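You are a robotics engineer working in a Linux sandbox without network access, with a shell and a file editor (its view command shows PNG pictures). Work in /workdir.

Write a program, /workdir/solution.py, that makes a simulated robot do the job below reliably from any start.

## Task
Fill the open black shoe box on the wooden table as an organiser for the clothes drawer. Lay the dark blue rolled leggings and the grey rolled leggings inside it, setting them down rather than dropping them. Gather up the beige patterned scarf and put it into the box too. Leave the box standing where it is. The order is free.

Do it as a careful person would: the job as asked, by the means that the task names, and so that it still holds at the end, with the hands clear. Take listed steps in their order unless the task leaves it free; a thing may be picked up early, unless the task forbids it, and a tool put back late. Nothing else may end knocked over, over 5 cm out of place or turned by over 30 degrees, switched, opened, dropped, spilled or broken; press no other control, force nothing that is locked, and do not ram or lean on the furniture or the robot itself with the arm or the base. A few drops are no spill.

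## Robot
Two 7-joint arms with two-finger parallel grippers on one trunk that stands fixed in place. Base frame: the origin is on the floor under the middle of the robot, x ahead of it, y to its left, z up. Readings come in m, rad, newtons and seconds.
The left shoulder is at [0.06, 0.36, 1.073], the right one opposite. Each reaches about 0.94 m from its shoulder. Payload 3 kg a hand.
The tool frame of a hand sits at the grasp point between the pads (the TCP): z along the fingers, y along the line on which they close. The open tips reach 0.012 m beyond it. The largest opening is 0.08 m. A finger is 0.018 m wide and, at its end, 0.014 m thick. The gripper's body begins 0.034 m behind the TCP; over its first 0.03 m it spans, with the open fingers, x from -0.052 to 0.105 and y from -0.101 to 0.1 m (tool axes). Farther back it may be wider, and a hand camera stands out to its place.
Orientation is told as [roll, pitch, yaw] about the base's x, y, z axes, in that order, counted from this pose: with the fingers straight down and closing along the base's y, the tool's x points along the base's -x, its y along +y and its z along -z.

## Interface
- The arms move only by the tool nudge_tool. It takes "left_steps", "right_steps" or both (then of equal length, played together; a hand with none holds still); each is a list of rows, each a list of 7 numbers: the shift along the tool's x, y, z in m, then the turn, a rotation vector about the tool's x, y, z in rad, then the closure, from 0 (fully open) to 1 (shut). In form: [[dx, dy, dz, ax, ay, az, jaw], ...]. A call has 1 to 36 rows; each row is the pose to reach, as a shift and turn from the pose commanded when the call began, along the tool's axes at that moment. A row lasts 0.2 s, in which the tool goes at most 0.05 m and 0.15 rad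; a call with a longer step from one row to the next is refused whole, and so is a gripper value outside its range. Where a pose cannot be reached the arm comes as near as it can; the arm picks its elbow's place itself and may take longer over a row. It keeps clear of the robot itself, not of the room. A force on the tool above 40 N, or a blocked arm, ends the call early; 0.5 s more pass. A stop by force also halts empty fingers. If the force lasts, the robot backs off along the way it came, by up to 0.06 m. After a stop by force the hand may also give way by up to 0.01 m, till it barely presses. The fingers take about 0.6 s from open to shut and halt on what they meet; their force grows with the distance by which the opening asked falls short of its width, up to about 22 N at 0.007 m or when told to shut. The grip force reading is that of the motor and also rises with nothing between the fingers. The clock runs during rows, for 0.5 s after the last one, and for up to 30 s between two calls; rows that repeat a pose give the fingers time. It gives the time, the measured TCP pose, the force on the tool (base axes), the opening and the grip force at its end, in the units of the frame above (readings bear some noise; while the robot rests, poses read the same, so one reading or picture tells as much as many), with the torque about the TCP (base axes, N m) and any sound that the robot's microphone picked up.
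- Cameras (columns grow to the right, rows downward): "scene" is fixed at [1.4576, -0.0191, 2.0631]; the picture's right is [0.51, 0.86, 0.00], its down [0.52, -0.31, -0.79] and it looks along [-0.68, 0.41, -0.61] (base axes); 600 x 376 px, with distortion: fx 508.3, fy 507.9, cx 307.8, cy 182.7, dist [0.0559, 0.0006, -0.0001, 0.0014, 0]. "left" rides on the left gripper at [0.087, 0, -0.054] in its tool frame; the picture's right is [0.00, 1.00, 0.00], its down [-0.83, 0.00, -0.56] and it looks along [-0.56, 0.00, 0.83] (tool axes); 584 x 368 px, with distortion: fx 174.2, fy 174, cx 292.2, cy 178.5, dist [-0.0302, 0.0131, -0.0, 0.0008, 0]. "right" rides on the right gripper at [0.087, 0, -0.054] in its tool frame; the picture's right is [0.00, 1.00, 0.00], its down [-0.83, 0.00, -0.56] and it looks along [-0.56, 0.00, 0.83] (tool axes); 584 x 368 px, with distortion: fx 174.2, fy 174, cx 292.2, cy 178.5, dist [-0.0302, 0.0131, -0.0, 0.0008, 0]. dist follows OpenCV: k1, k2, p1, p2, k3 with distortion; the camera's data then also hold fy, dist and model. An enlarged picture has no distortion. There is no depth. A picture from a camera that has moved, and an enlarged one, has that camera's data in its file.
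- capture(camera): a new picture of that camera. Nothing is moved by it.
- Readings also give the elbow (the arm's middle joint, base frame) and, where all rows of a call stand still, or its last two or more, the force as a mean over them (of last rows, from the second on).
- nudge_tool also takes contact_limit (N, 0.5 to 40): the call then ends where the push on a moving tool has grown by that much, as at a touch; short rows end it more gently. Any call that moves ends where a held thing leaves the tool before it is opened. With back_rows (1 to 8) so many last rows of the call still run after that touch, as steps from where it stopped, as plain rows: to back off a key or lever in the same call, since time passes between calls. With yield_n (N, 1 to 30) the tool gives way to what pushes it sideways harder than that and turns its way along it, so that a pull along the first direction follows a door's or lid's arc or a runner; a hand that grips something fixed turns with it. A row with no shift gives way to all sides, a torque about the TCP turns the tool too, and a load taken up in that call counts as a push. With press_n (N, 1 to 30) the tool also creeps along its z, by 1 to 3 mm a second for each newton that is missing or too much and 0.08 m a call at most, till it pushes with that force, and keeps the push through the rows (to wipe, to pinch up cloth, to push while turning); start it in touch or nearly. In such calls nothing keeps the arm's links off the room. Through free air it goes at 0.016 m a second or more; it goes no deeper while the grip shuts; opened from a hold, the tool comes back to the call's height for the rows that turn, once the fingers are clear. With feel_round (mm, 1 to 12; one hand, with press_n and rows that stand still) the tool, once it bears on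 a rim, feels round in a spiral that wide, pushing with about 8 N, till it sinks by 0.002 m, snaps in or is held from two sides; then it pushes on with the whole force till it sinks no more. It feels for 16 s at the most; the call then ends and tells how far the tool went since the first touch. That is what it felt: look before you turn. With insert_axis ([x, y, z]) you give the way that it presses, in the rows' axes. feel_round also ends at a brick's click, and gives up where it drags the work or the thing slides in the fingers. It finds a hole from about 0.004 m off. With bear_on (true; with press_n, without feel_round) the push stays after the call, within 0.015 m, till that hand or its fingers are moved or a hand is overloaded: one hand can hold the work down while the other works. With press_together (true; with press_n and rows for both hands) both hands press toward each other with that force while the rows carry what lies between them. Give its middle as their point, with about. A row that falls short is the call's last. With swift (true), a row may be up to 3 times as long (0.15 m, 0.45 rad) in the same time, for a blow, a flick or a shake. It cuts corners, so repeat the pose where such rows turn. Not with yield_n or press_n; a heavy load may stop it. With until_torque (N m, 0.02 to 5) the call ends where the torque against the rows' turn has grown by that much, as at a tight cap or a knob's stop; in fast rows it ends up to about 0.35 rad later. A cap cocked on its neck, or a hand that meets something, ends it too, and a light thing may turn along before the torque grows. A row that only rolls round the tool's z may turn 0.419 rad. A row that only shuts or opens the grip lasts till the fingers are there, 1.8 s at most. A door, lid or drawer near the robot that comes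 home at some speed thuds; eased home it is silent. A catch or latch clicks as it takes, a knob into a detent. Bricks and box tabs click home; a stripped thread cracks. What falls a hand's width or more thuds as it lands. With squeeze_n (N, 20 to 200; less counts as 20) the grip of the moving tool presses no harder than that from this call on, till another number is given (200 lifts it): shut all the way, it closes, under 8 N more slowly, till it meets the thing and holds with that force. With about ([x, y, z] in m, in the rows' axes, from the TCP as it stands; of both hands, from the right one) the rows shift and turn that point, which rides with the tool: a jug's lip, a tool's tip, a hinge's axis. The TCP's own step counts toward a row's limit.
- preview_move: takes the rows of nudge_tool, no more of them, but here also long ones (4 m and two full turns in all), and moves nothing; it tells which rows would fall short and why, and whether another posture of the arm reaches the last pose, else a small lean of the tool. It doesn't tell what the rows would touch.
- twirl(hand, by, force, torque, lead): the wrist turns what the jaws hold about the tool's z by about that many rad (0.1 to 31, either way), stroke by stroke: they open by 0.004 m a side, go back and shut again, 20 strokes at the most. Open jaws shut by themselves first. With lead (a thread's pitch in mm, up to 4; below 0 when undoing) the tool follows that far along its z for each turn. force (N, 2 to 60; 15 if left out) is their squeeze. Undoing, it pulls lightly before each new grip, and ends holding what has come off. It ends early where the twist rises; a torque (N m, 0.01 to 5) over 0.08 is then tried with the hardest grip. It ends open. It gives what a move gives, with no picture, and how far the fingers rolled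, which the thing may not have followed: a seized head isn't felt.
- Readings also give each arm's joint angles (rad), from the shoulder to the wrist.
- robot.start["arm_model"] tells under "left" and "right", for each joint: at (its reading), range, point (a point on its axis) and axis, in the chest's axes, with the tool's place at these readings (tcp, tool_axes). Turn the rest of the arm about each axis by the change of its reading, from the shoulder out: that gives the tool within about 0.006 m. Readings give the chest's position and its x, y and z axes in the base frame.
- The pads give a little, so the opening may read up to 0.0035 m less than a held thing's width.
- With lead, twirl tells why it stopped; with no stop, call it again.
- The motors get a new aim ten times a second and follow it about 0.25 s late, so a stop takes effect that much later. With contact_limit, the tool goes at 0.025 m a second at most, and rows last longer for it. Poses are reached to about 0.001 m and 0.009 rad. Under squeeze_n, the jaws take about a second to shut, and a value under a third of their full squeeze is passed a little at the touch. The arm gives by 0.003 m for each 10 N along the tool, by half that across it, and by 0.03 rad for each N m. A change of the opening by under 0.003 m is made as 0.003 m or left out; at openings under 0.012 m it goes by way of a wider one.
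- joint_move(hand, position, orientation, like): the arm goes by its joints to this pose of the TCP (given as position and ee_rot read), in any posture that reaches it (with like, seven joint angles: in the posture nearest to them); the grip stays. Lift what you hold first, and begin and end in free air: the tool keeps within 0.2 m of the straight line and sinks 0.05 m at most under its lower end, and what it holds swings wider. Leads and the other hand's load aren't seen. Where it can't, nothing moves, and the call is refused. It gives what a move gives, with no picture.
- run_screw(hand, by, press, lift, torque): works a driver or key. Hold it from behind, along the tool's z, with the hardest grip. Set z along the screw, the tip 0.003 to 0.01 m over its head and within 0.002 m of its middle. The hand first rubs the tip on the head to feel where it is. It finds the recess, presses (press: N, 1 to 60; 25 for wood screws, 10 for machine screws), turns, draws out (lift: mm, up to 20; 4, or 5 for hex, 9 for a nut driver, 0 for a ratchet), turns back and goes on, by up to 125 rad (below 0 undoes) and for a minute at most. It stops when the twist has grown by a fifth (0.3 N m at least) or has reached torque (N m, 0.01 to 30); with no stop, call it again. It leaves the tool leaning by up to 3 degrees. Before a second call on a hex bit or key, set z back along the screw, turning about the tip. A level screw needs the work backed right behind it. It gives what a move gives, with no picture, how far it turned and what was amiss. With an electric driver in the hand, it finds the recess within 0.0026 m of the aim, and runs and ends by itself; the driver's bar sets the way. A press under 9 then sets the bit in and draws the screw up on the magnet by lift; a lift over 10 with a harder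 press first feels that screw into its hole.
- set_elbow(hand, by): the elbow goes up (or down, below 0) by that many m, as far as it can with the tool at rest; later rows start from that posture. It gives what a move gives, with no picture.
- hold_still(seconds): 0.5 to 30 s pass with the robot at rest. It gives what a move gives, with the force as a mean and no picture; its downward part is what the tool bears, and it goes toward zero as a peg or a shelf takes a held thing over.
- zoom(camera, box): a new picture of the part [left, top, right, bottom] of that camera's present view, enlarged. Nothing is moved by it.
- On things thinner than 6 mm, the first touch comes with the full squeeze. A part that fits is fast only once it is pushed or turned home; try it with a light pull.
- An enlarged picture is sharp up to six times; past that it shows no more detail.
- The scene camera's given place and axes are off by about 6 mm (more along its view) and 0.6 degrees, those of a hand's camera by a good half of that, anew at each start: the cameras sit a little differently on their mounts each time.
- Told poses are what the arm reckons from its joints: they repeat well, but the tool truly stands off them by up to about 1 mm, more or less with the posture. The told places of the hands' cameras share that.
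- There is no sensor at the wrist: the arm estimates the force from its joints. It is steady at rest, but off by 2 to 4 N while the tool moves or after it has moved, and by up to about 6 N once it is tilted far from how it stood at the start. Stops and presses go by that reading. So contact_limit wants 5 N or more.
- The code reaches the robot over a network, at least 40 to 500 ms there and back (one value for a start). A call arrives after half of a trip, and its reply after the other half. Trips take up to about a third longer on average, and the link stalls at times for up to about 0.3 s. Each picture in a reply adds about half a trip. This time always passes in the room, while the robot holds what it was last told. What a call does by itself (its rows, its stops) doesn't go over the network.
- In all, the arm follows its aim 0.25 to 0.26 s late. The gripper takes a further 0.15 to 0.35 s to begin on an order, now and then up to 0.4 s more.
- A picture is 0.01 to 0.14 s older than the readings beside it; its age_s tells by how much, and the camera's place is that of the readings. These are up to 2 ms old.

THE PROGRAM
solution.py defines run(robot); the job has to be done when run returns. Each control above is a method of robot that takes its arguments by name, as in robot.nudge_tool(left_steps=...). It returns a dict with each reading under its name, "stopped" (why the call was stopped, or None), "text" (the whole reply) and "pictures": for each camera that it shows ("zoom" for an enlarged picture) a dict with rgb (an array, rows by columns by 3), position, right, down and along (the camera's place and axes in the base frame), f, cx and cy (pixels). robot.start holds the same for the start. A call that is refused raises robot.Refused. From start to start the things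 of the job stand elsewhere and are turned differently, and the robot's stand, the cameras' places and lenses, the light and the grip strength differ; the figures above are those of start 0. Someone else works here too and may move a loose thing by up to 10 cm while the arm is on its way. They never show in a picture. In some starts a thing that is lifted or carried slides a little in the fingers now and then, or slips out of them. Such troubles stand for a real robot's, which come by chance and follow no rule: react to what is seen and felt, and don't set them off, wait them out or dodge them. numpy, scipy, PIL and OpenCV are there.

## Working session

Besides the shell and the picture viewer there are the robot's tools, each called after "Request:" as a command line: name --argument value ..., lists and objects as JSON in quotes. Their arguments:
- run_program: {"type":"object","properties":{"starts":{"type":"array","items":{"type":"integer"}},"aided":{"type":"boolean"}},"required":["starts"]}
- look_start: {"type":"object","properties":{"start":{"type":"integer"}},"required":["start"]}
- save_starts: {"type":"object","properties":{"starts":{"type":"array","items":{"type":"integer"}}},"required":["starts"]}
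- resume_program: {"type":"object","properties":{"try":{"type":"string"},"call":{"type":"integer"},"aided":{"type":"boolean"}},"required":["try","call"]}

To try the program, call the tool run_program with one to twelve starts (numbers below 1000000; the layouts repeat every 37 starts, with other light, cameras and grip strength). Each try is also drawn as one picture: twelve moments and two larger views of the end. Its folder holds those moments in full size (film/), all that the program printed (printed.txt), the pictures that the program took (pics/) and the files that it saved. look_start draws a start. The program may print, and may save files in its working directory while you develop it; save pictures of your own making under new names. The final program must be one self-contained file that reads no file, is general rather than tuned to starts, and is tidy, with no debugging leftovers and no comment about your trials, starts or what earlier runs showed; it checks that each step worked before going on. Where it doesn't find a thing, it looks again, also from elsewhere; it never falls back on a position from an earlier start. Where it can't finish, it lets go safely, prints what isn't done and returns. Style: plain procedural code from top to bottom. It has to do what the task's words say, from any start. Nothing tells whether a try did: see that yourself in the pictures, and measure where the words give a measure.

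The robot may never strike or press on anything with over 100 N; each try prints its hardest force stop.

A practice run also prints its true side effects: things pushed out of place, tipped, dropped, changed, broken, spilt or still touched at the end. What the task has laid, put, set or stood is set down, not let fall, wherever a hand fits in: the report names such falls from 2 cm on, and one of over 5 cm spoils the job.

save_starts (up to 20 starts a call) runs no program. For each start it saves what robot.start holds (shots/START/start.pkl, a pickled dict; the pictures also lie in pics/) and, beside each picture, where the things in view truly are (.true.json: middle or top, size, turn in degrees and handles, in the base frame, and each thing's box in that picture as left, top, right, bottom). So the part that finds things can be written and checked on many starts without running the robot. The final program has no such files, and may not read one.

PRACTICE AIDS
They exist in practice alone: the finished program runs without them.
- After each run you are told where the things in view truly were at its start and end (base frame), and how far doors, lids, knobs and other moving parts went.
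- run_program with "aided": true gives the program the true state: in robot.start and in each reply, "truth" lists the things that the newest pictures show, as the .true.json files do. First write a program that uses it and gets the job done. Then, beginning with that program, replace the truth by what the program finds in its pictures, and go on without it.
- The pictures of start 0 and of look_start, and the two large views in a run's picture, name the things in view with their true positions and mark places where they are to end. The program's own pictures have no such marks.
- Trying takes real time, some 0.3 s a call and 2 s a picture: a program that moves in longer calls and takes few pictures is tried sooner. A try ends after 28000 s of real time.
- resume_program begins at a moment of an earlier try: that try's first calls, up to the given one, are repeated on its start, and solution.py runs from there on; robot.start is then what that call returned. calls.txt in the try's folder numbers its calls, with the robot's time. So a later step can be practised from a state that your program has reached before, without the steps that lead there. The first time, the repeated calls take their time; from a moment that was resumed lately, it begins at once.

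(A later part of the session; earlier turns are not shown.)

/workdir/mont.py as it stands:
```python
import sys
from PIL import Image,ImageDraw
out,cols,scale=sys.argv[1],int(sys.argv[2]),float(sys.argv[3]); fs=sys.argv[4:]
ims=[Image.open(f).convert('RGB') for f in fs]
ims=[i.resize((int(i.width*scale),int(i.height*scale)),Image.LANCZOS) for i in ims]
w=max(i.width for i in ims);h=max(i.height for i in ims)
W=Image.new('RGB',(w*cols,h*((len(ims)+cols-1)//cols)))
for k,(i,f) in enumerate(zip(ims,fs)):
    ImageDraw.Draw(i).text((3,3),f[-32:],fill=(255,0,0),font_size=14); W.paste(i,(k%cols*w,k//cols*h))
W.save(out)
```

Request:
run_program --starts '[0]' --aided true

```text
start 0: the program ran to its end; ended at 115 s after 66 calls; force stops 0; side effects: none; picture: runs/004_start0/film.png
truly, at the start (base frame, m): rolled leggings middle [0.201, 0.699, 0.82], turned -93.0 degrees; shoe box middle [0.329, 0.865, 0.858], turned 135.0 degrees; rolled leggings middle [-0.021, 1.108, 0.82], turned 148.0 degrees; patterned scarf middle [0.487, 0.517, 0.807], its own corners (two of the hem, then the upper outer ends) [[0.507, 0.699, 0.801], [0.306, 0.509, 0.819], [0.475, 0.321, 0.806], [0.664, 0.501, 0.803]], the middle of its top edge [0.554, 0.41, 0.811], 34% lying open
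truly, at the end (base frame, m): rolled leggings middle [0.356, 0.835, 0.824], turned -136.0 degrees; shoe box middle [0.329, 0.865, 0.858], turned 135.0 degrees; rolled leggings middle [0.3, 0.896, 0.824], turned -135.0 degrees; patterned scarf middle [0.325, 0.86, 0.857], its own corners (two of the hem, then the upper outer ends) [[0.313, 0.764, 0.832], [0.361, 0.75, 0.811], [0.41, 0.87, 0.843], [0.363, 0.91, 0.805]], the middle of its top edge [0.402, 0.912, 0.856], 13% lying open
truly, parts that move: iron heat dial turns from 0 (shut) to 270 (open) degrees: 0 at the start, 0 to 0 on the way, 0 at the end
 [0.804, 0.843]}
   T {'name': 'shoe box', 'centre': [0.329, 0.865, 0.858], 'size': [0.311, 0.191, 0.116], 'yaw': 135.0, 'tilt': 0, 'foot_top_z': [0.8, 0.916]}
   T {'name': 'rolled leggings', 'centre': [0.301, 0.896, 0.824], 'size': [0.176, 0.059, 0.04], 'yaw': -135.0, 'tilt': 0, 'foot_top_z': [0.804, 0.844]}
   T {'name': 'patterned scarf', 'centre': [0.327, 0.851, 0.935], 'corners': [[0.32, 0.754, 0.884], [0.432, 0.887, 0.946], [0.364, 0.92, 0.849], [0.229, 0.816, 0.958]], 'top_z': 1.022, 'own_corners': [[0.303, 0.77, 0.849], [0.326, 0.755, 0.884], [0.41, 0.871, 0.846], [0.364, 0.906, 0.823]], 'lies_open': 0.1, 'neck': [0.43, 0.893, 0.946]}
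go [0.329 0.865 0.86 ] -> [0.3303, 0.8641, 0.8663] [0.0, 0.354, 0.783] [-0.9, -0.6, 1.1] 0.0058 14.3 stopped in row 4 (left hand): the force on the tool changed by as much as was asked; the commanded pose now lies on the row's line, as far along as the tool got 106.2 []
   T {'name': 'rolled leggings', 'centre': [0.357, 0.835, 0.824], 'size': [0.144, 0.057, 0.039], 'yaw': -136.0, 'tilt': 0, 'foot_top_z': [0.804, 0.843]}
   T {'name': 'shoe box', 'centre': [0.329, 0.865, 0.858], 'size': [0.311, 0.191, 0.116], 'yaw': 135.0, 'tilt': 0, 'foot_top_z': [0.8, 0.916]}
   T {'name': 'rolled leggings', 'centre': [0.301, 0.896, 0.824], 'size': [0.176, 0.059, 0.04], 'yaw': -135.0, 'tilt': 0, 'foot_top_z': [0.804, 0.844]}
   T {'name': 'patterned scarf', 'centre': [0.327, 0.857, 0.853], 'corners': [[0.369, 0.75, 0.821], [0.413, 0.864, 0.845], [0.366, 0.958, 0.843], [0.245, 0.854, 0.849]], 'top_z': 0.902, 'own_corners': [[0.313, 0.762, 0.836], [0.369, 0.75, 0.821], [0.411, 0.866, 0.844], [0.363, 0.91, 0.805]], 'lies_open': 0.13, 'neck': [0.401, 0.904, 0.841]}
jaw 0.0797 0.1 [0.7, -1.0, 0.5] None
go [0.329 0.865 1.15 ] -> [0.3288, 0.8653, 1.149] [0.002, 0.349, 0.789] [-1.8, -0.3, -2.0] 0.08 0.1 None 112.8 []
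   T {'name': 'rolled leggings', 'centre': [0.356, 0.835, 0.824], 'size': [0.144, 0.057, 0.039], 'yaw': -136.0, 'tilt': 0, 'foot_top_z': [0.804, 0.843]}
   T {'name': 'shoe box', 'centre': [0.329, 0.865, 0.858], 'size': [0.311, 0.191, 0.116], 'yaw': 135.0, 'tilt': 0, 'foot_top_z': [0.8, 0.916]}
   T {'name': 'patterned scarf', 'centre': [0.325, 0.86, 0.857], 'corners': [[0.333, 0.75, 0.846], [0.418, 0.843, 0.853], [0.365, 0.959, 0.84], [0.241, 0.857, 0.845]], 'top_z': 0.907, 'own_corners': [[0.313, 0.764, 0.832], [0.361, 0.75, 0.811], [0.41, 0.87, 0.843], [0.363, 0.91, 0.805]], 'lies_open': 0.13, 'neck': [0.402, 0.912, 0.856]}
```

```bash
cd /workdir/runs/004_start0; grep -E "^(go|jaw)" printed.txt | cut -c1-150; grep scarf printed.txt | sed -n '9,12p' | cut -c30-; python3 ../../mont.py ../../pics/a.png 3 0.8 r0_[0-5]*.png r1_[245]*.png;  python3 ../../mont.py ../../pics/b.png 3 0.8 s[02346789a]*.png
```

```text
go [-0.021  1.108  1.   ] -> [-0.0204, 1.1076, 1.0005] [-0.007, 0.344, -0.557] [0.7, -1.0, -0.7] 0.08 0.1 None 2.8 []
go [-0.021  1.108  0.82 ] -> [-0.0213, 1.1096, 0.8184] [0.003, 0.352, -0.559] [0.6, 1.6, -1.0] 0.08 0.0 None 5.6 []
jaw 0.0482 19.5 [-0.3, 0.4, -0.8] None
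go [-0.021  1.108  1.   ] -> [-0.0214, 1.1076, 1.0006] [0.002, 0.353, -0.564] [0.7, -0.4, -3.2] 0.0485 19.8 None 11.5 []
go [0.2993 0.8947 0.96  ] -> [0.2996, 0.8965, 0.9609] [0.002, 0.349, 0.791] [-1.1, 0.6, -2.9] 0.0484 19.6 None 17.0 []
go [0.2993 0.8947 0.815 ] -> [0.3, 0.8949, 0.8285] [-0.003, 0.349, 0.782] [1.1, 0.3, -2.1] 0.0485 19.8 stopped in row 4 (left hand): the force on the 
jaw 0.0684 0.0 [1.1, 0.2, -0.7] None
go [0.2993 0.8947 1.    ] -> [0.2995, 0.8941, 0.9997] [-0.004, 0.347, 0.782] [-1.3, -0.3, -2.0] 0.0684 0.0 None 33.1 []
jaw 0.08 0.0 [-1.4, -1.2, -1.1] None
go [0.201 0.699 1.   ] -> [0.2011, 0.6979, 0.9995] [0.002, 0.347, 1.524] [-0.3, 1.1, 1.0] 0.08 0.1 None 37.9 []
go [0.201 0.699 0.82 ] -> [0.2009, 0.6999, 0.8204] [0.002, 0.351, 1.522] [0.1, -0.5, 0.2] 0.08 0.1 None 40.5 []
jaw 0.0464 20.9 [0.3, -0.8, -0.4] None
go [0.201 0.699 1.   ] -> [0.2003, 0.6991, 1.0001] [-0.006, 0.345, 1.52] [-1.4, 0.4, -2.2] 0.0463 21.0 None 45.6 []
go [0.3587 0.8353 0.96  ] -> [0.3591, 0.8351, 0.9589] [-0.004, 0.349, 0.788] [0.3, -0.2, -0.6] 0.0463 21.6 None 49.5 []
go [0.3587 0.8353 0.815 ] -> [0.3576, 0.8352, 0.8242] [0.0, 0.353, 0.784] [0.1, -0.3, 1.2] 0.0463 22.0 stopped in row 4 (left hand): the force on the 
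jaw 0.0683 0.1 [0.3, -0.7, 0.6] None
go [0.3587 0.8353 1.    ] -> [0.3592, 0.835, 1.0002] [0.002, 0.351, 0.785] [1.2, 0.1, -2.1] 0.0683 0.1 None 64.6 []
jaw 0.08 0.1 [1.0, 0.4, -1.2] None
go [0.487 0.517 1.   ] -> [0.4863, 0.5165, 1.0004] [-0.002, 0.002, -0.787] [-1.7, 1.3, 1.3] 0.08 0.1 None 70.8 []
go [0.487 0.517 0.85 ] -> [0.4875, 0.5176, 0.8498] [-0.004, 0.002, -0.784] [-0.7, -0.4, 0.1] 0.08 0.1 None 73.3 []
go [0.487 0.517 0.81 ] -> [0.4873, 0.5173, 0.8165] [0.005, -0.005, -0.784] [-1.6, 1.2, 2.8] 0.08 0.1 stopped in row 1 (left hand): the force on the to
jaw 0.0065 16.3 [-2.6, -0.6, 5.6] None
go [0.487 0.517 0.95 ] -> [0.4867, 0.5163, 0.9475] [0.0, -0.003, -0.784] [-0.4, -0.6, -2.9] 0.0058 14.3 None 84.0 []
go [0.487 0.517 1.2  ] -> [0.4874, 0.5168, 1.2006] [0.002, 0.003, -0.784] [-1.1, -0.1, -1.4] 0.0058 14.6 None 87.7 []
go [0.329 0.865 1.2  ] -> [0.3301, 0.8653, 1.1995] [0.002, -0.003, 0.78] [-1.4, 1.0, -2.4] 0.0058 14.1 None 93.7 []
go [0.329 0.865 1.   ] -> [0.3289, 0.8643, 1.0005] [0.004, 0.346, 0.785] [-0.4, 1.4, 0.0] 0.0058 14.7 None 98.0 []
go [0.329 0.865 0.86 ] -> [0.3303, 0.8641, 0.8663] [0.0, 0.354, 0.783] [-0.9, -0.6, 1.1] 0.0058 14.3 stopped in row 4 (left hand): the force on the to
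jaw 0.0797 0.1 [0.7, -1.0, 0.5] None
go [0.329 0.865 1.15 ] -> [0.3288, 0.8653, 1.149] [0.002, 0.349, 0.789] [-1.8, -0.3, -2.0] 0.08 0.1 None 112.8 []
f', 'centre': [0.481, 0.517, 0.883], 'corners': [[0.552, 0.442, 0.812], [0.458, 0.629, 0.901], [0.391, 0.531, 0.811], [0.48, 0.411, 0.915]], 'top_z': 0.961, 'own_corners': [[0.414, 0.593, 0.801], [0.391, 0.531, 0.811], [0.475, 0.422, 0.812], [0.544, 0.439, 0.801]], 'lies_open': 0.1, 'neck': [0.486, 0.411, 0.916]}
f', 'centre': [0.482, 0.516, 1.135], 'corners': [[0.55, 0.444, 1.063], [0.461, 0.628, 1.151], [0.393, 0.531, 1.063], [0.477, 0.413, 1.165]], 'top_z': 1.214, 'own_corners': [[0.421, 0.554, 1.025], [0.393, 0.531, 1.063], [0.473, 0.427, 1.063], [0.529, 0.445, 1.041]], 'lies_open': 0.1, 'neck': [0.483, 0.413, 1.167]}
f', 'centre': [0.331, 0.862, 1.133], 'corners': [[0.436, 0.861, 1.163], [0.398, 0.931, 1.062], [0.221, 0.831, 1.146], [0.285, 0.786, 1.09]], 'top_z': 1.213, 'own_corners': [[0.296, 0.813, 1.019], [0.324, 0.779, 1.057], [0.422, 0.857, 1.061], [0.398, 0.91, 1.039]], 'lies_open': 0.1, 'neck': [0.436, 0.866, 1.164]}
f', 'centre': [0.327, 0.851, 0.935], 'corners': [[0.32, 0.754, 0.884], [0.432, 0.887, 0.946], [0.364, 0.92, 0.849], [0.229, 0.816, 0.958]], 'top_z': 1.022, 'own_corners': [[0.303, 0.77, 0.849], [0.326, 0.755, 0.884], [0.41, 0.871, 0.846], [0.364, 0.906, 0.823]], 'lies_open': 0.1, 'neck': [0.43, 0.893, 0.946]}
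```

View /workdir/pics/a.png

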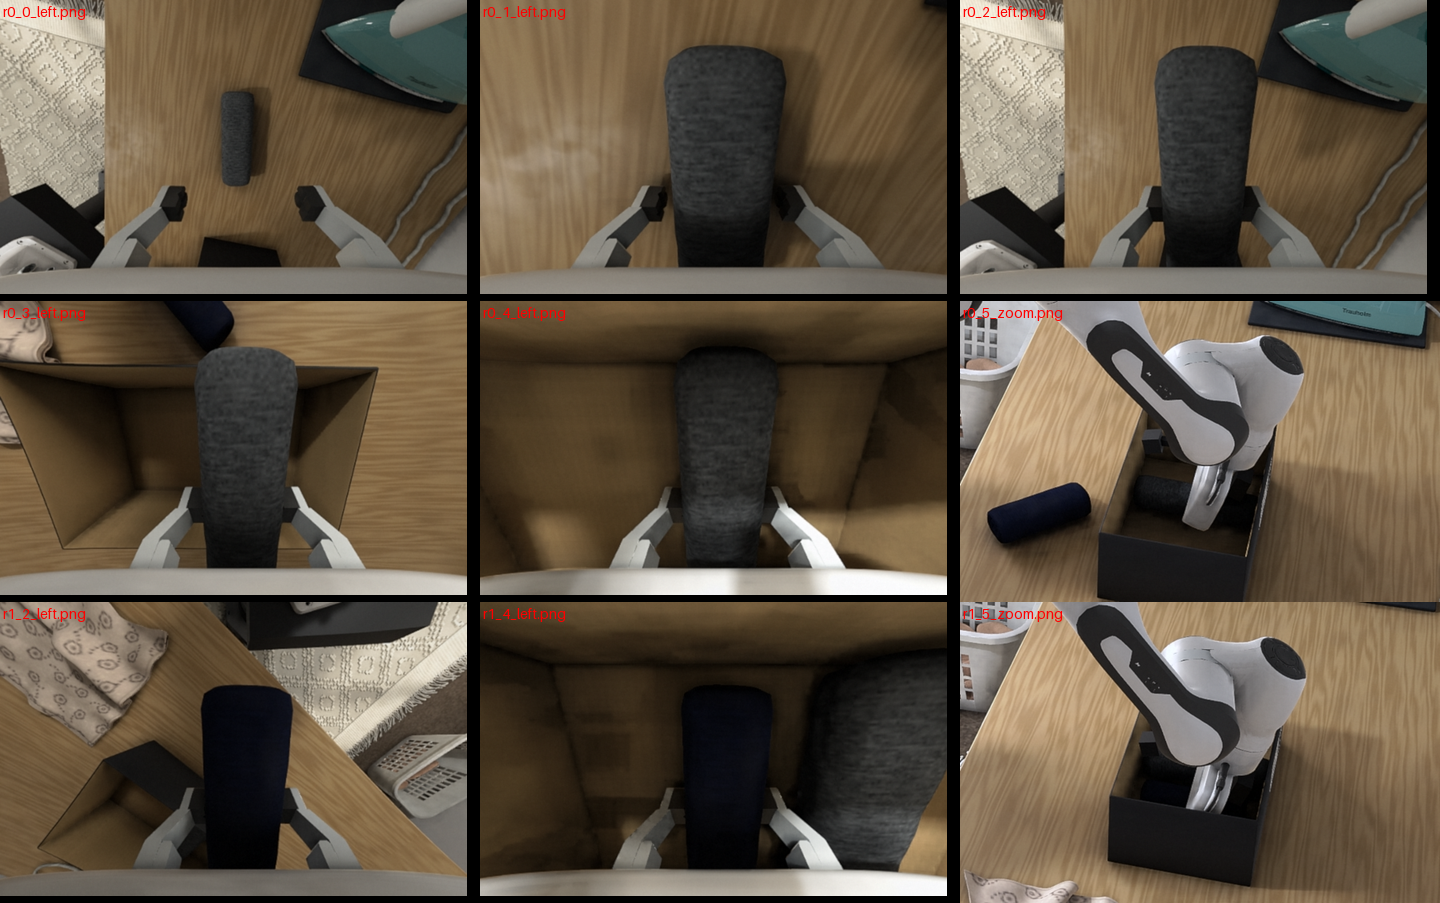

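View /workdir/pics/b.png

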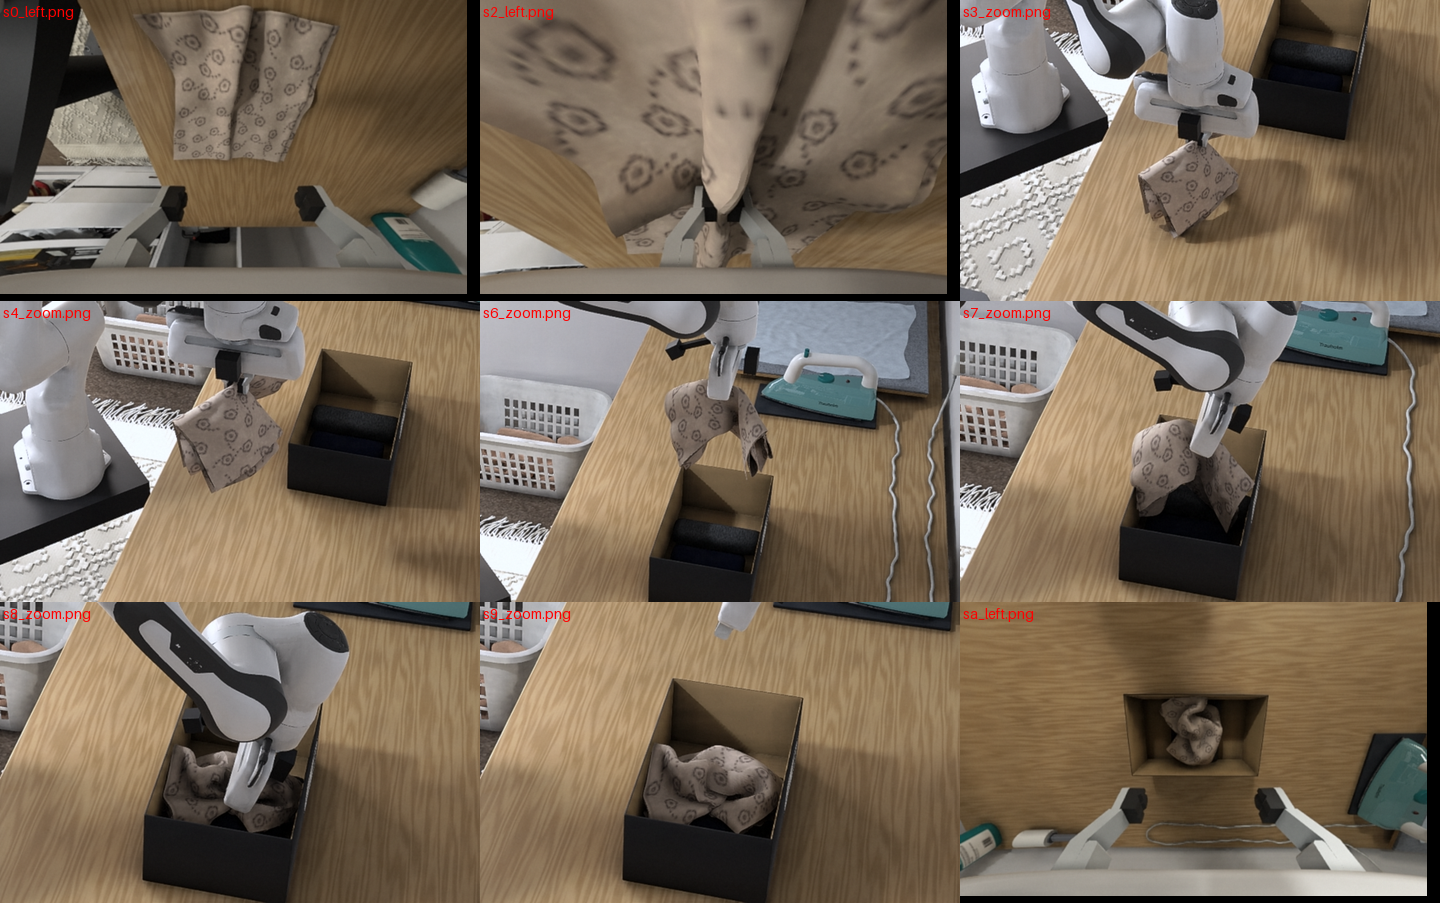

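```bash
cd /workdir/runs/004_start0; grep -E "^(go|jaw)|0.176" printed.txt | cut -c1-175 | head -16; grep -A3 "stopped in row 4" printed.txt | head -30 | cut -c1-300 | grep -v " T "; sed -n '/^stopped/,/chest axes/p' printed.txt | head -24; ls -la --time-style=full-iso . | head -8
```

```text
go [-0.021  1.108  1.   ] -> [-0.0204, 1.1076, 1.0005] [-0.007, 0.344, -0.557] [0.7, -1.0, -0.7] 0.08 0.1 None 2.8 []
go [-0.021  1.108  0.82 ] -> [-0.0213, 1.1096, 0.8184] [0.003, 0.352, -0.559] [0.6, 1.6, -1.0] 0.08 0.0 None 5.6 []
jaw 0.0482 19.5 [-0.3, 0.4, -0.8] None
go [-0.021  1.108  1.   ] -> [-0.0214, 1.1076, 1.0006] [0.002, 0.353, -0.564] [0.7, -0.4, -3.2] 0.0485 19.8 None 11.5 []
   T {'name': 'rolled leggings', 'centre': [-0.02, 1.107, 1.001], 'size': [0.176, 0.059, 0.04], 'yaw': 147.0, 'tilt': 2, 'foot_top_z': [0.979, 1.023]}
go [0.2993 0.8947 0.96  ] -> [0.2996, 0.8965, 0.9609] [0.002, 0.349, 0.791] [-1.1, 0.6, -2.9] 0.0484 19.6 None 17.0 []
   T {'name': 'rolled leggings', 'centre': [0.301, 0.898, 0.961], 'size': [0.176, 0.059, 0.04], 'yaw': -135.0, 'tilt': 1, 'foot_top_z': [0.939, 0.982]}
go [0.2993 0.8947 0.815 ] -> [0.3, 0.8949, 0.8285] [-0.003, 0.349, 0.782] [1.1, 0.3, -2.1] 0.0485 19.8 stopped in row 4 (left hand): the force on the tool changed by as much a
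right_elbow: [0.1769, -0.2781, 1.3668]
   T {'name': 'rolled leggings', 'centre': [0.301, 0.896, 0.829], 'size': [0.176, 0.059, 0.04], 'yaw': -135.0, 'tilt': 2, 'foot_top_z': [0.806, 0.851]}
jaw 0.0684 0.0 [1.1, 0.2, -0.7] None
   T {'name': 'rolled leggings', 'centre': [0.301, 0.896, 0.824], 'size': [0.176, 0.059, 0.04], 'yaw': -135.0, 'tilt': 0, 'foot_top_z': [0.804, 0.844]}
go [0.2993 0.8947 1.    ] -> [0.2995, 0.8941, 0.9997] [-0.004, 0.347, 0.782] [-1.3, -0.3, -2.0] 0.0684 0.0 None 33.1 []
jaw 0.08 0.0 [-1.4, -1.2, -1.1] None
go [0.201 0.699 1.   ] -> [0.2011, 0.6979, 0.9995] [0.002, 0.347, 1.524] [-0.3, 1.1, 1.0] 0.08 0.1 None 37.9 []
go [0.201 0.699 0.82 ] -> [0.2009, 0.6999, 0.8204] [0.002, 0.351, 1.522] [0.1, -0.5, 0.2] 0.08 0.1 None 40.5 []
go [0.2993 0.8947 0.815 ] -> [0.3, 0.8949, 0.8285] [-0.003, 0.349, 0.782] [1.1, 0.3, -2.1] 0.0485 19.8 stopped in row 4 (left hand): the force on the tool changed by as much as was asked; the commanded pose now lies on the row's line, as far along as the tool got 25.0 []
clock: 25.0
left_position: [0.3, 0.8949, 0.8285]
left_ee_rot: [-0.003, 0.349, 0.782]
--
stopped in row 4 (left hand): the force on the tool changed by as much as was asked; the commanded pose now lies on the row's line, as far along as the tool got
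--
go [0.3587 0.8353 0.815 ] -> [0.3576, 0.8352, 0.8242] [0.0, 0.353, 0.784] [0.1, -0.3, 1.2] 0.0463 22.0 stopped in row 4 (left hand): the force on the tool changed by as much as was asked; the commanded pose now lies on the row's line, as far along as the tool got 57.7 []
clock: 57.7
left_position: [0.3576, 0.8352, 0.8242]
left_ee_rot: [0.0, 0.353, 0.784]
--
stopped in row 4 (left hand): the force on the tool changed by as much as was asked; the commanded pose now lies on the row's line, as far along as the tool got
--
go [0.329 0.865 0.86 ] -> [0.3303, 0.8641, 0.8663] [0.0, 0.354, 0.783] [-0.9, -0.6, 1.1] 0.0058 14.3 stopped in row 4 (left hand): the force on the tool changed by as much as was asked; the commanded pose now lies on the row's line, as far along as the tool got 106.2 []
stopped in row 4 (left hand): the force on the tool changed by as much as was asked; the commanded pose now lies on the row's line, as far along as the tool got
   T {'name': 'rolled leggings', 'centre': [0.201, 0.699, 0.82], 'size': [0.144, 0.057, 0.039], 'yaw': -93.0, 'tilt': 0, 'foot_top_z': [0.8, 0.839]}
   T {'name': 'shoe box', 'centre': [0.329, 0.865, 0.858], 'size': [0.311, 0.191, 0.116], 'yaw': 135.0, 'tilt': 0, 'foot_top_z': [0.8, 0.916]}
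   T {'name': 'rolled leggings', 'centre': [0.301, 0.896, 0.829], 'size': [0.176, 0.059, 0.04], 'yaw': -135.0, 'tilt': 2, 'foot_top_z': [0.806, 0.851]}
   T {'name': 'patterned scarf', 'centre': [0.487, 0.517, 0.807], 'corners': [[0.664, 0.501, 0.803], [0.507, 0.699, 0.801], [0.306, 0.509, 0.819], [0.475, 0.321, 0.806]], 'top_z': 0.844, 'own_corners': [[0.507, 0.699, 0.801], [0.306, 0.509, 0.819], [0.475, 0.321, 0.806], [0.664, 0.501, 0.803]], 'lies_open': 0.34, 'neck': [0.554, 0.41, 0.811]}
   T {'name': 'iron cord', 'centre': [0.431, 1.323, 0.81], 'corners': [[0.717, 1.009, 0.803], [0.749, 1.037, 0.803], [0.213, 1.632, 0.883], [0.093, 1.521, 0.848]], 'top_z': 0.94}
jaw 0.0684 0.0 [1.1, 0.2, -0.7] None
   T {'name': 'rolled leggings', 'centre': [0.201, 0.699, 0.82], 'size': [0.144, 0.057, 0.039], 'yaw': -93.0, 'tilt': 0, 'foot_top_z': [0.8, 0.839]}
   T {'name': 'shoe box', 'centre': [0.329, 0.865, 0.858], 'size': [0.311, 0.191, 0.116], 'yaw': 135.0, 'tilt': 0, 'foot_top_z': [0.8, 0.916]}
   T {'name': 'rolled leggings', 'centre': [0.301, 0.896, 0.824], 'size': [0.176, 0.059, 0.04], 'yaw': -135.0, 'tilt': 0, 'foot_top_z': [0.804, 0.844]}
   T {'name': 'patterned scarf', 'centre': [0.487, 0.517, 0.807], 'corners': [[0.664, 0.501, 0.803], [0.507, 0.699, 0.801], [0.306, 0.509, 0.819], [0.475, 0.321, 0.806]], 'top_z': 0.844, 'own_corners': [[0.507, 0.699, 0.801], [0.306, 0.509, 0.819], [0.475, 0.321, 0.806], [0.664, 0.501, 0.803]], 'lies_open': 0.34, 'neck': [0.554, 0.41, 0.811]}
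   T {'name': 'iron cord', 'centre': [0.431, 1.323, 0.81], 'corners': [[0.717, 1.009, 0.803], [0.749, 1.037, 0.803], [0.213, 1.632, 0.883], [0.093, 1.521, 0.848]], 'top_z': 0.94}
go [0.2993 0.8947 1.    ] -> [0.2995, 0.8941, 0.9997] [-0.004, 0.347, 0.782] [-1.3, -0.3, -2.0] 0.0684 0.0 None 33.1 []
jaw 0.08 0.0 [-1.4, -1.2, -1.1] None
go [0.201 0.699 1.   ] -> [0.2011, 0.6979, 0.9995] [0.002, 0.347, 1.524] [-0.3, 1.1, 1.0] 0.08 0.1 None 37.9 []
go [0.201 0.699 0.82 ] -> [0.2009, 0.6999, 0.8204] [0.002, 0.351, 1.522] [0.1, -0.5, 0.2] 0.08 0.1 None 40.5 []
jaw 0.0464 20.9 [0.3, -0.8, -0.4] None
go [0.201 0.699 1.   ] -> [0.2003, 0.6991, 1.0001] [-0.006, 0.345, 1.52] [-1.4, 0.4, -2.2] 0.0463 21.0 None 45.6 []
   T {'name': 'rolled leggings', 'centre': [0.2, 0.698, 1.0], 'size': [0.144, 0.057, 0.039], 'yaw': -94.0, 'tilt': 1, 'foot_top_z': [0.979, 1.02]}
   T {'name': 'shoe box', 'centre': [0.329, 0.865, 0.858], 'size': [0.311, 0.191, 0.116], 'yaw': 135.0, 'tilt': 0, 'foot_top_z': [0.8, 0.916]}
   T {'name': 'rolled leggings', 'centre': [0.301, 0.896, 0.824], 'size': [0.176, 0.059, 0.04], 'yaw': -135.0, 'tilt': 0, 'foot_top_z': [0.804, 0.844]}
   T {'name': 'patterned scarf', 'centre': [0.487, 0.517, 0.807], 'corners': [[0.664, 0.501, 0.803], [0.507, 0.699, 0.801], [0.306, 0.509, 0.819], [0.475, 0.321, 0.806]], 'top_z': 0.844, 'own_corners': [[0.507, 0.699, 0.801], [0.306, 0.509, 0.819], [0.475, 0.321, 0.806], [0.664, 0.501, 0.803]], 'lies_open': 0.34, 'neck': [0.554, 0.41, 0.811]}
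go [0.3587 0.8353 0.96  ] -> [0.3591, 0.8351, 0.9589] [-0.004, 0.349, 0.788] [0.3, -0.2, -0.6] 0.0463 21.6 None 49.5 []
   T {'name': 'rolled leggings', 'centre': [0.358, 0.835, 0.958], 'size': [0.144, 0.057, 0.039], 'yaw': -136.0, 'tilt': 1, 'foot_top_z': [0.938, 0.978]}
total 23200
drwxr-xr-x 4 agent agent    4096 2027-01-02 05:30:34.667449649 +0000 .
drwxr-xr-x 4 agent agent    4096 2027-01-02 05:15:45.095412129 +0000 ..
-rw-r--r-- 1 agent agent    1245 1970-01-01 00:00:00.000000000 +0000 calls.txt
drwxr-xr-x 2 agent agent    4096 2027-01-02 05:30:34.655449649 +0000 film
-rw-r--r-- 1 agent agent 1527877 1970-01-01 00:00:00.000000000 +0000 film.png
drwxr-xr-x 2 agent agent    4096 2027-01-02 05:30:22.760013914 +0000 pics
-rw-r--r-- 1 agent agent   17058 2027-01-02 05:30:21.659449101 +0000 printed.txt
```

```bash
cd /workdir; cat > solution.py <<'E'
import numpy as np, cv2, pickle, time
from scipy.spatial.transform import Rotation as Rot
R0=np.diag([-1.,1,-1]); SH=np.array([0.06,0.36,1.073]); P=np.radians(20); CAM=np.array([0.087,0,-0.054])
S={}; D={}
def down(yaw,pitch=P): return Rot.from_euler('ZY',[yaw,pitch]).as_matrix()@R0
def az(p): return np.arctan2(p[1]-SH[1],p[0]-SH[0])
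def span(p,R):
    w=p-0.207*R[:,2]-SH; a=w@R[:,2]; return np.hypot(a,np.linalg.norm(w-a*R[:,2])-0.088)
def go(robot,p,yaw,pitch=P,jaw=0):
    p=np.array(p,float); p0,y0,t0=S['cmd']; Ra=down(y0,t0)
    n=int(max(1,np.ceil(np.linalg.norm(p-p0)/0.048),np.ceil(np.hypot(yaw-y0,pitch-t0)/0.145)))
    rows=[[*(Ra.T@(p-p0)*k/n),*Rot.from_matrix(Ra.T@down(y0+(yaw-y0)*k/n,t0+(pitch-t0)*k/n)).as_rotvec(),jaw] for k in range(1,n+1)]
    r=robot.nudge_tool(left_steps=[[float(x) for x in r] for r in rows]); S['cmd']=(p,yaw,pitch)
    print('go',np.round(p,3),round(np.degrees(yaw-az(p))),'span %.3f'%span(p,down(yaw,pitch)),np.round((r['left_position']-p)*1000,1),np.round(np.array(r['left_ee_rot'])-[0,pitch,yaw],3),r['left_joint angles'],r['stopped'],r['clock'])
def view(robot,c,z,yaw):
    R=down(yaw); p=np.array([c[0],c[1],z])-R@CAM
    while span(p,R)>0.69: p[:2]-=0.01*np.array([np.cos(az(p)),np.sin(az(p))])
    go(robot,p,yaw)
def shot(robot,name,pts):
    r=robot.capture(camera='left'); c=r['pictures']['left']; D[name]=(c,r['truth'],S['cmd'])
    if pts is None: return r
    d=np.array(pts)-c['position']; u=c['cx']+c['f']*(d@c['right'])/(d@c['along']); v=c['cy']+c['f']*(d@c['down'])/(d@c['along'])
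    z=robot.zoom(camera='left',box=[float(max(0,u.min())),float(max(0,v.min())),float(min(584,u.max())),float(min(368,v.max()))]); D[name+'_z']=(z['pictures']['zoom'],z['truth'],S['cmd'])
    return r
def cor(t,m):
    a=np.radians(t['yaw']); u=np.array([np.cos(a),np.sin(a),0]); v=np.array([-u[1],u[0],0])
    return [np.array([*t['centre'][:2],t['foot_top_z'][1]])+i*u*(t['size'][0]/2+m)+j*v*(t['size'][1]/2+m) for i in(-1,1) for j in(-1,1)]
def run(robot):
    s=robot.start; S['cmd']=(np.array(s['left_position']),0.,0.); T=s['truth']; D['scene']=(s['pictures']['scene'],T,None); D['start']=(s['pictures']['left'],T,None)
    box=[t for t in T if 'box' in t['name']][0]; rolls=[t for t in T if 'roll' in t['name']]; sc=[t for t in T if 'scarf' in t['name']][0]
    bc=box['centre']; a=az(bc)
    try:
        view(robot,bc,1.24,a-1.6); shot(robot,'box1',cor(box,0.03))
        view(robot,bc,1.36,a); shot(robot,'box0',cor(box,0.03))
        view(robot,sc['centre'],1.14,a-0.8); shot(robot,'scarf',None)
        for t in rolls:
            y=np.radians(t['yaw']); a=az(t['centre']); y=a+(y-a+np.radians(160))%np.pi-np.radians(160)
            view(robot,t['centre'],1.08,y); shot(robot,'blue' if t['size'][0]<0.16 else 'grey',cor(t,0.03))
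    finally:
        pickle.dump(D,open('data.pkl','wb'))
E
```

```text
(no output)
```

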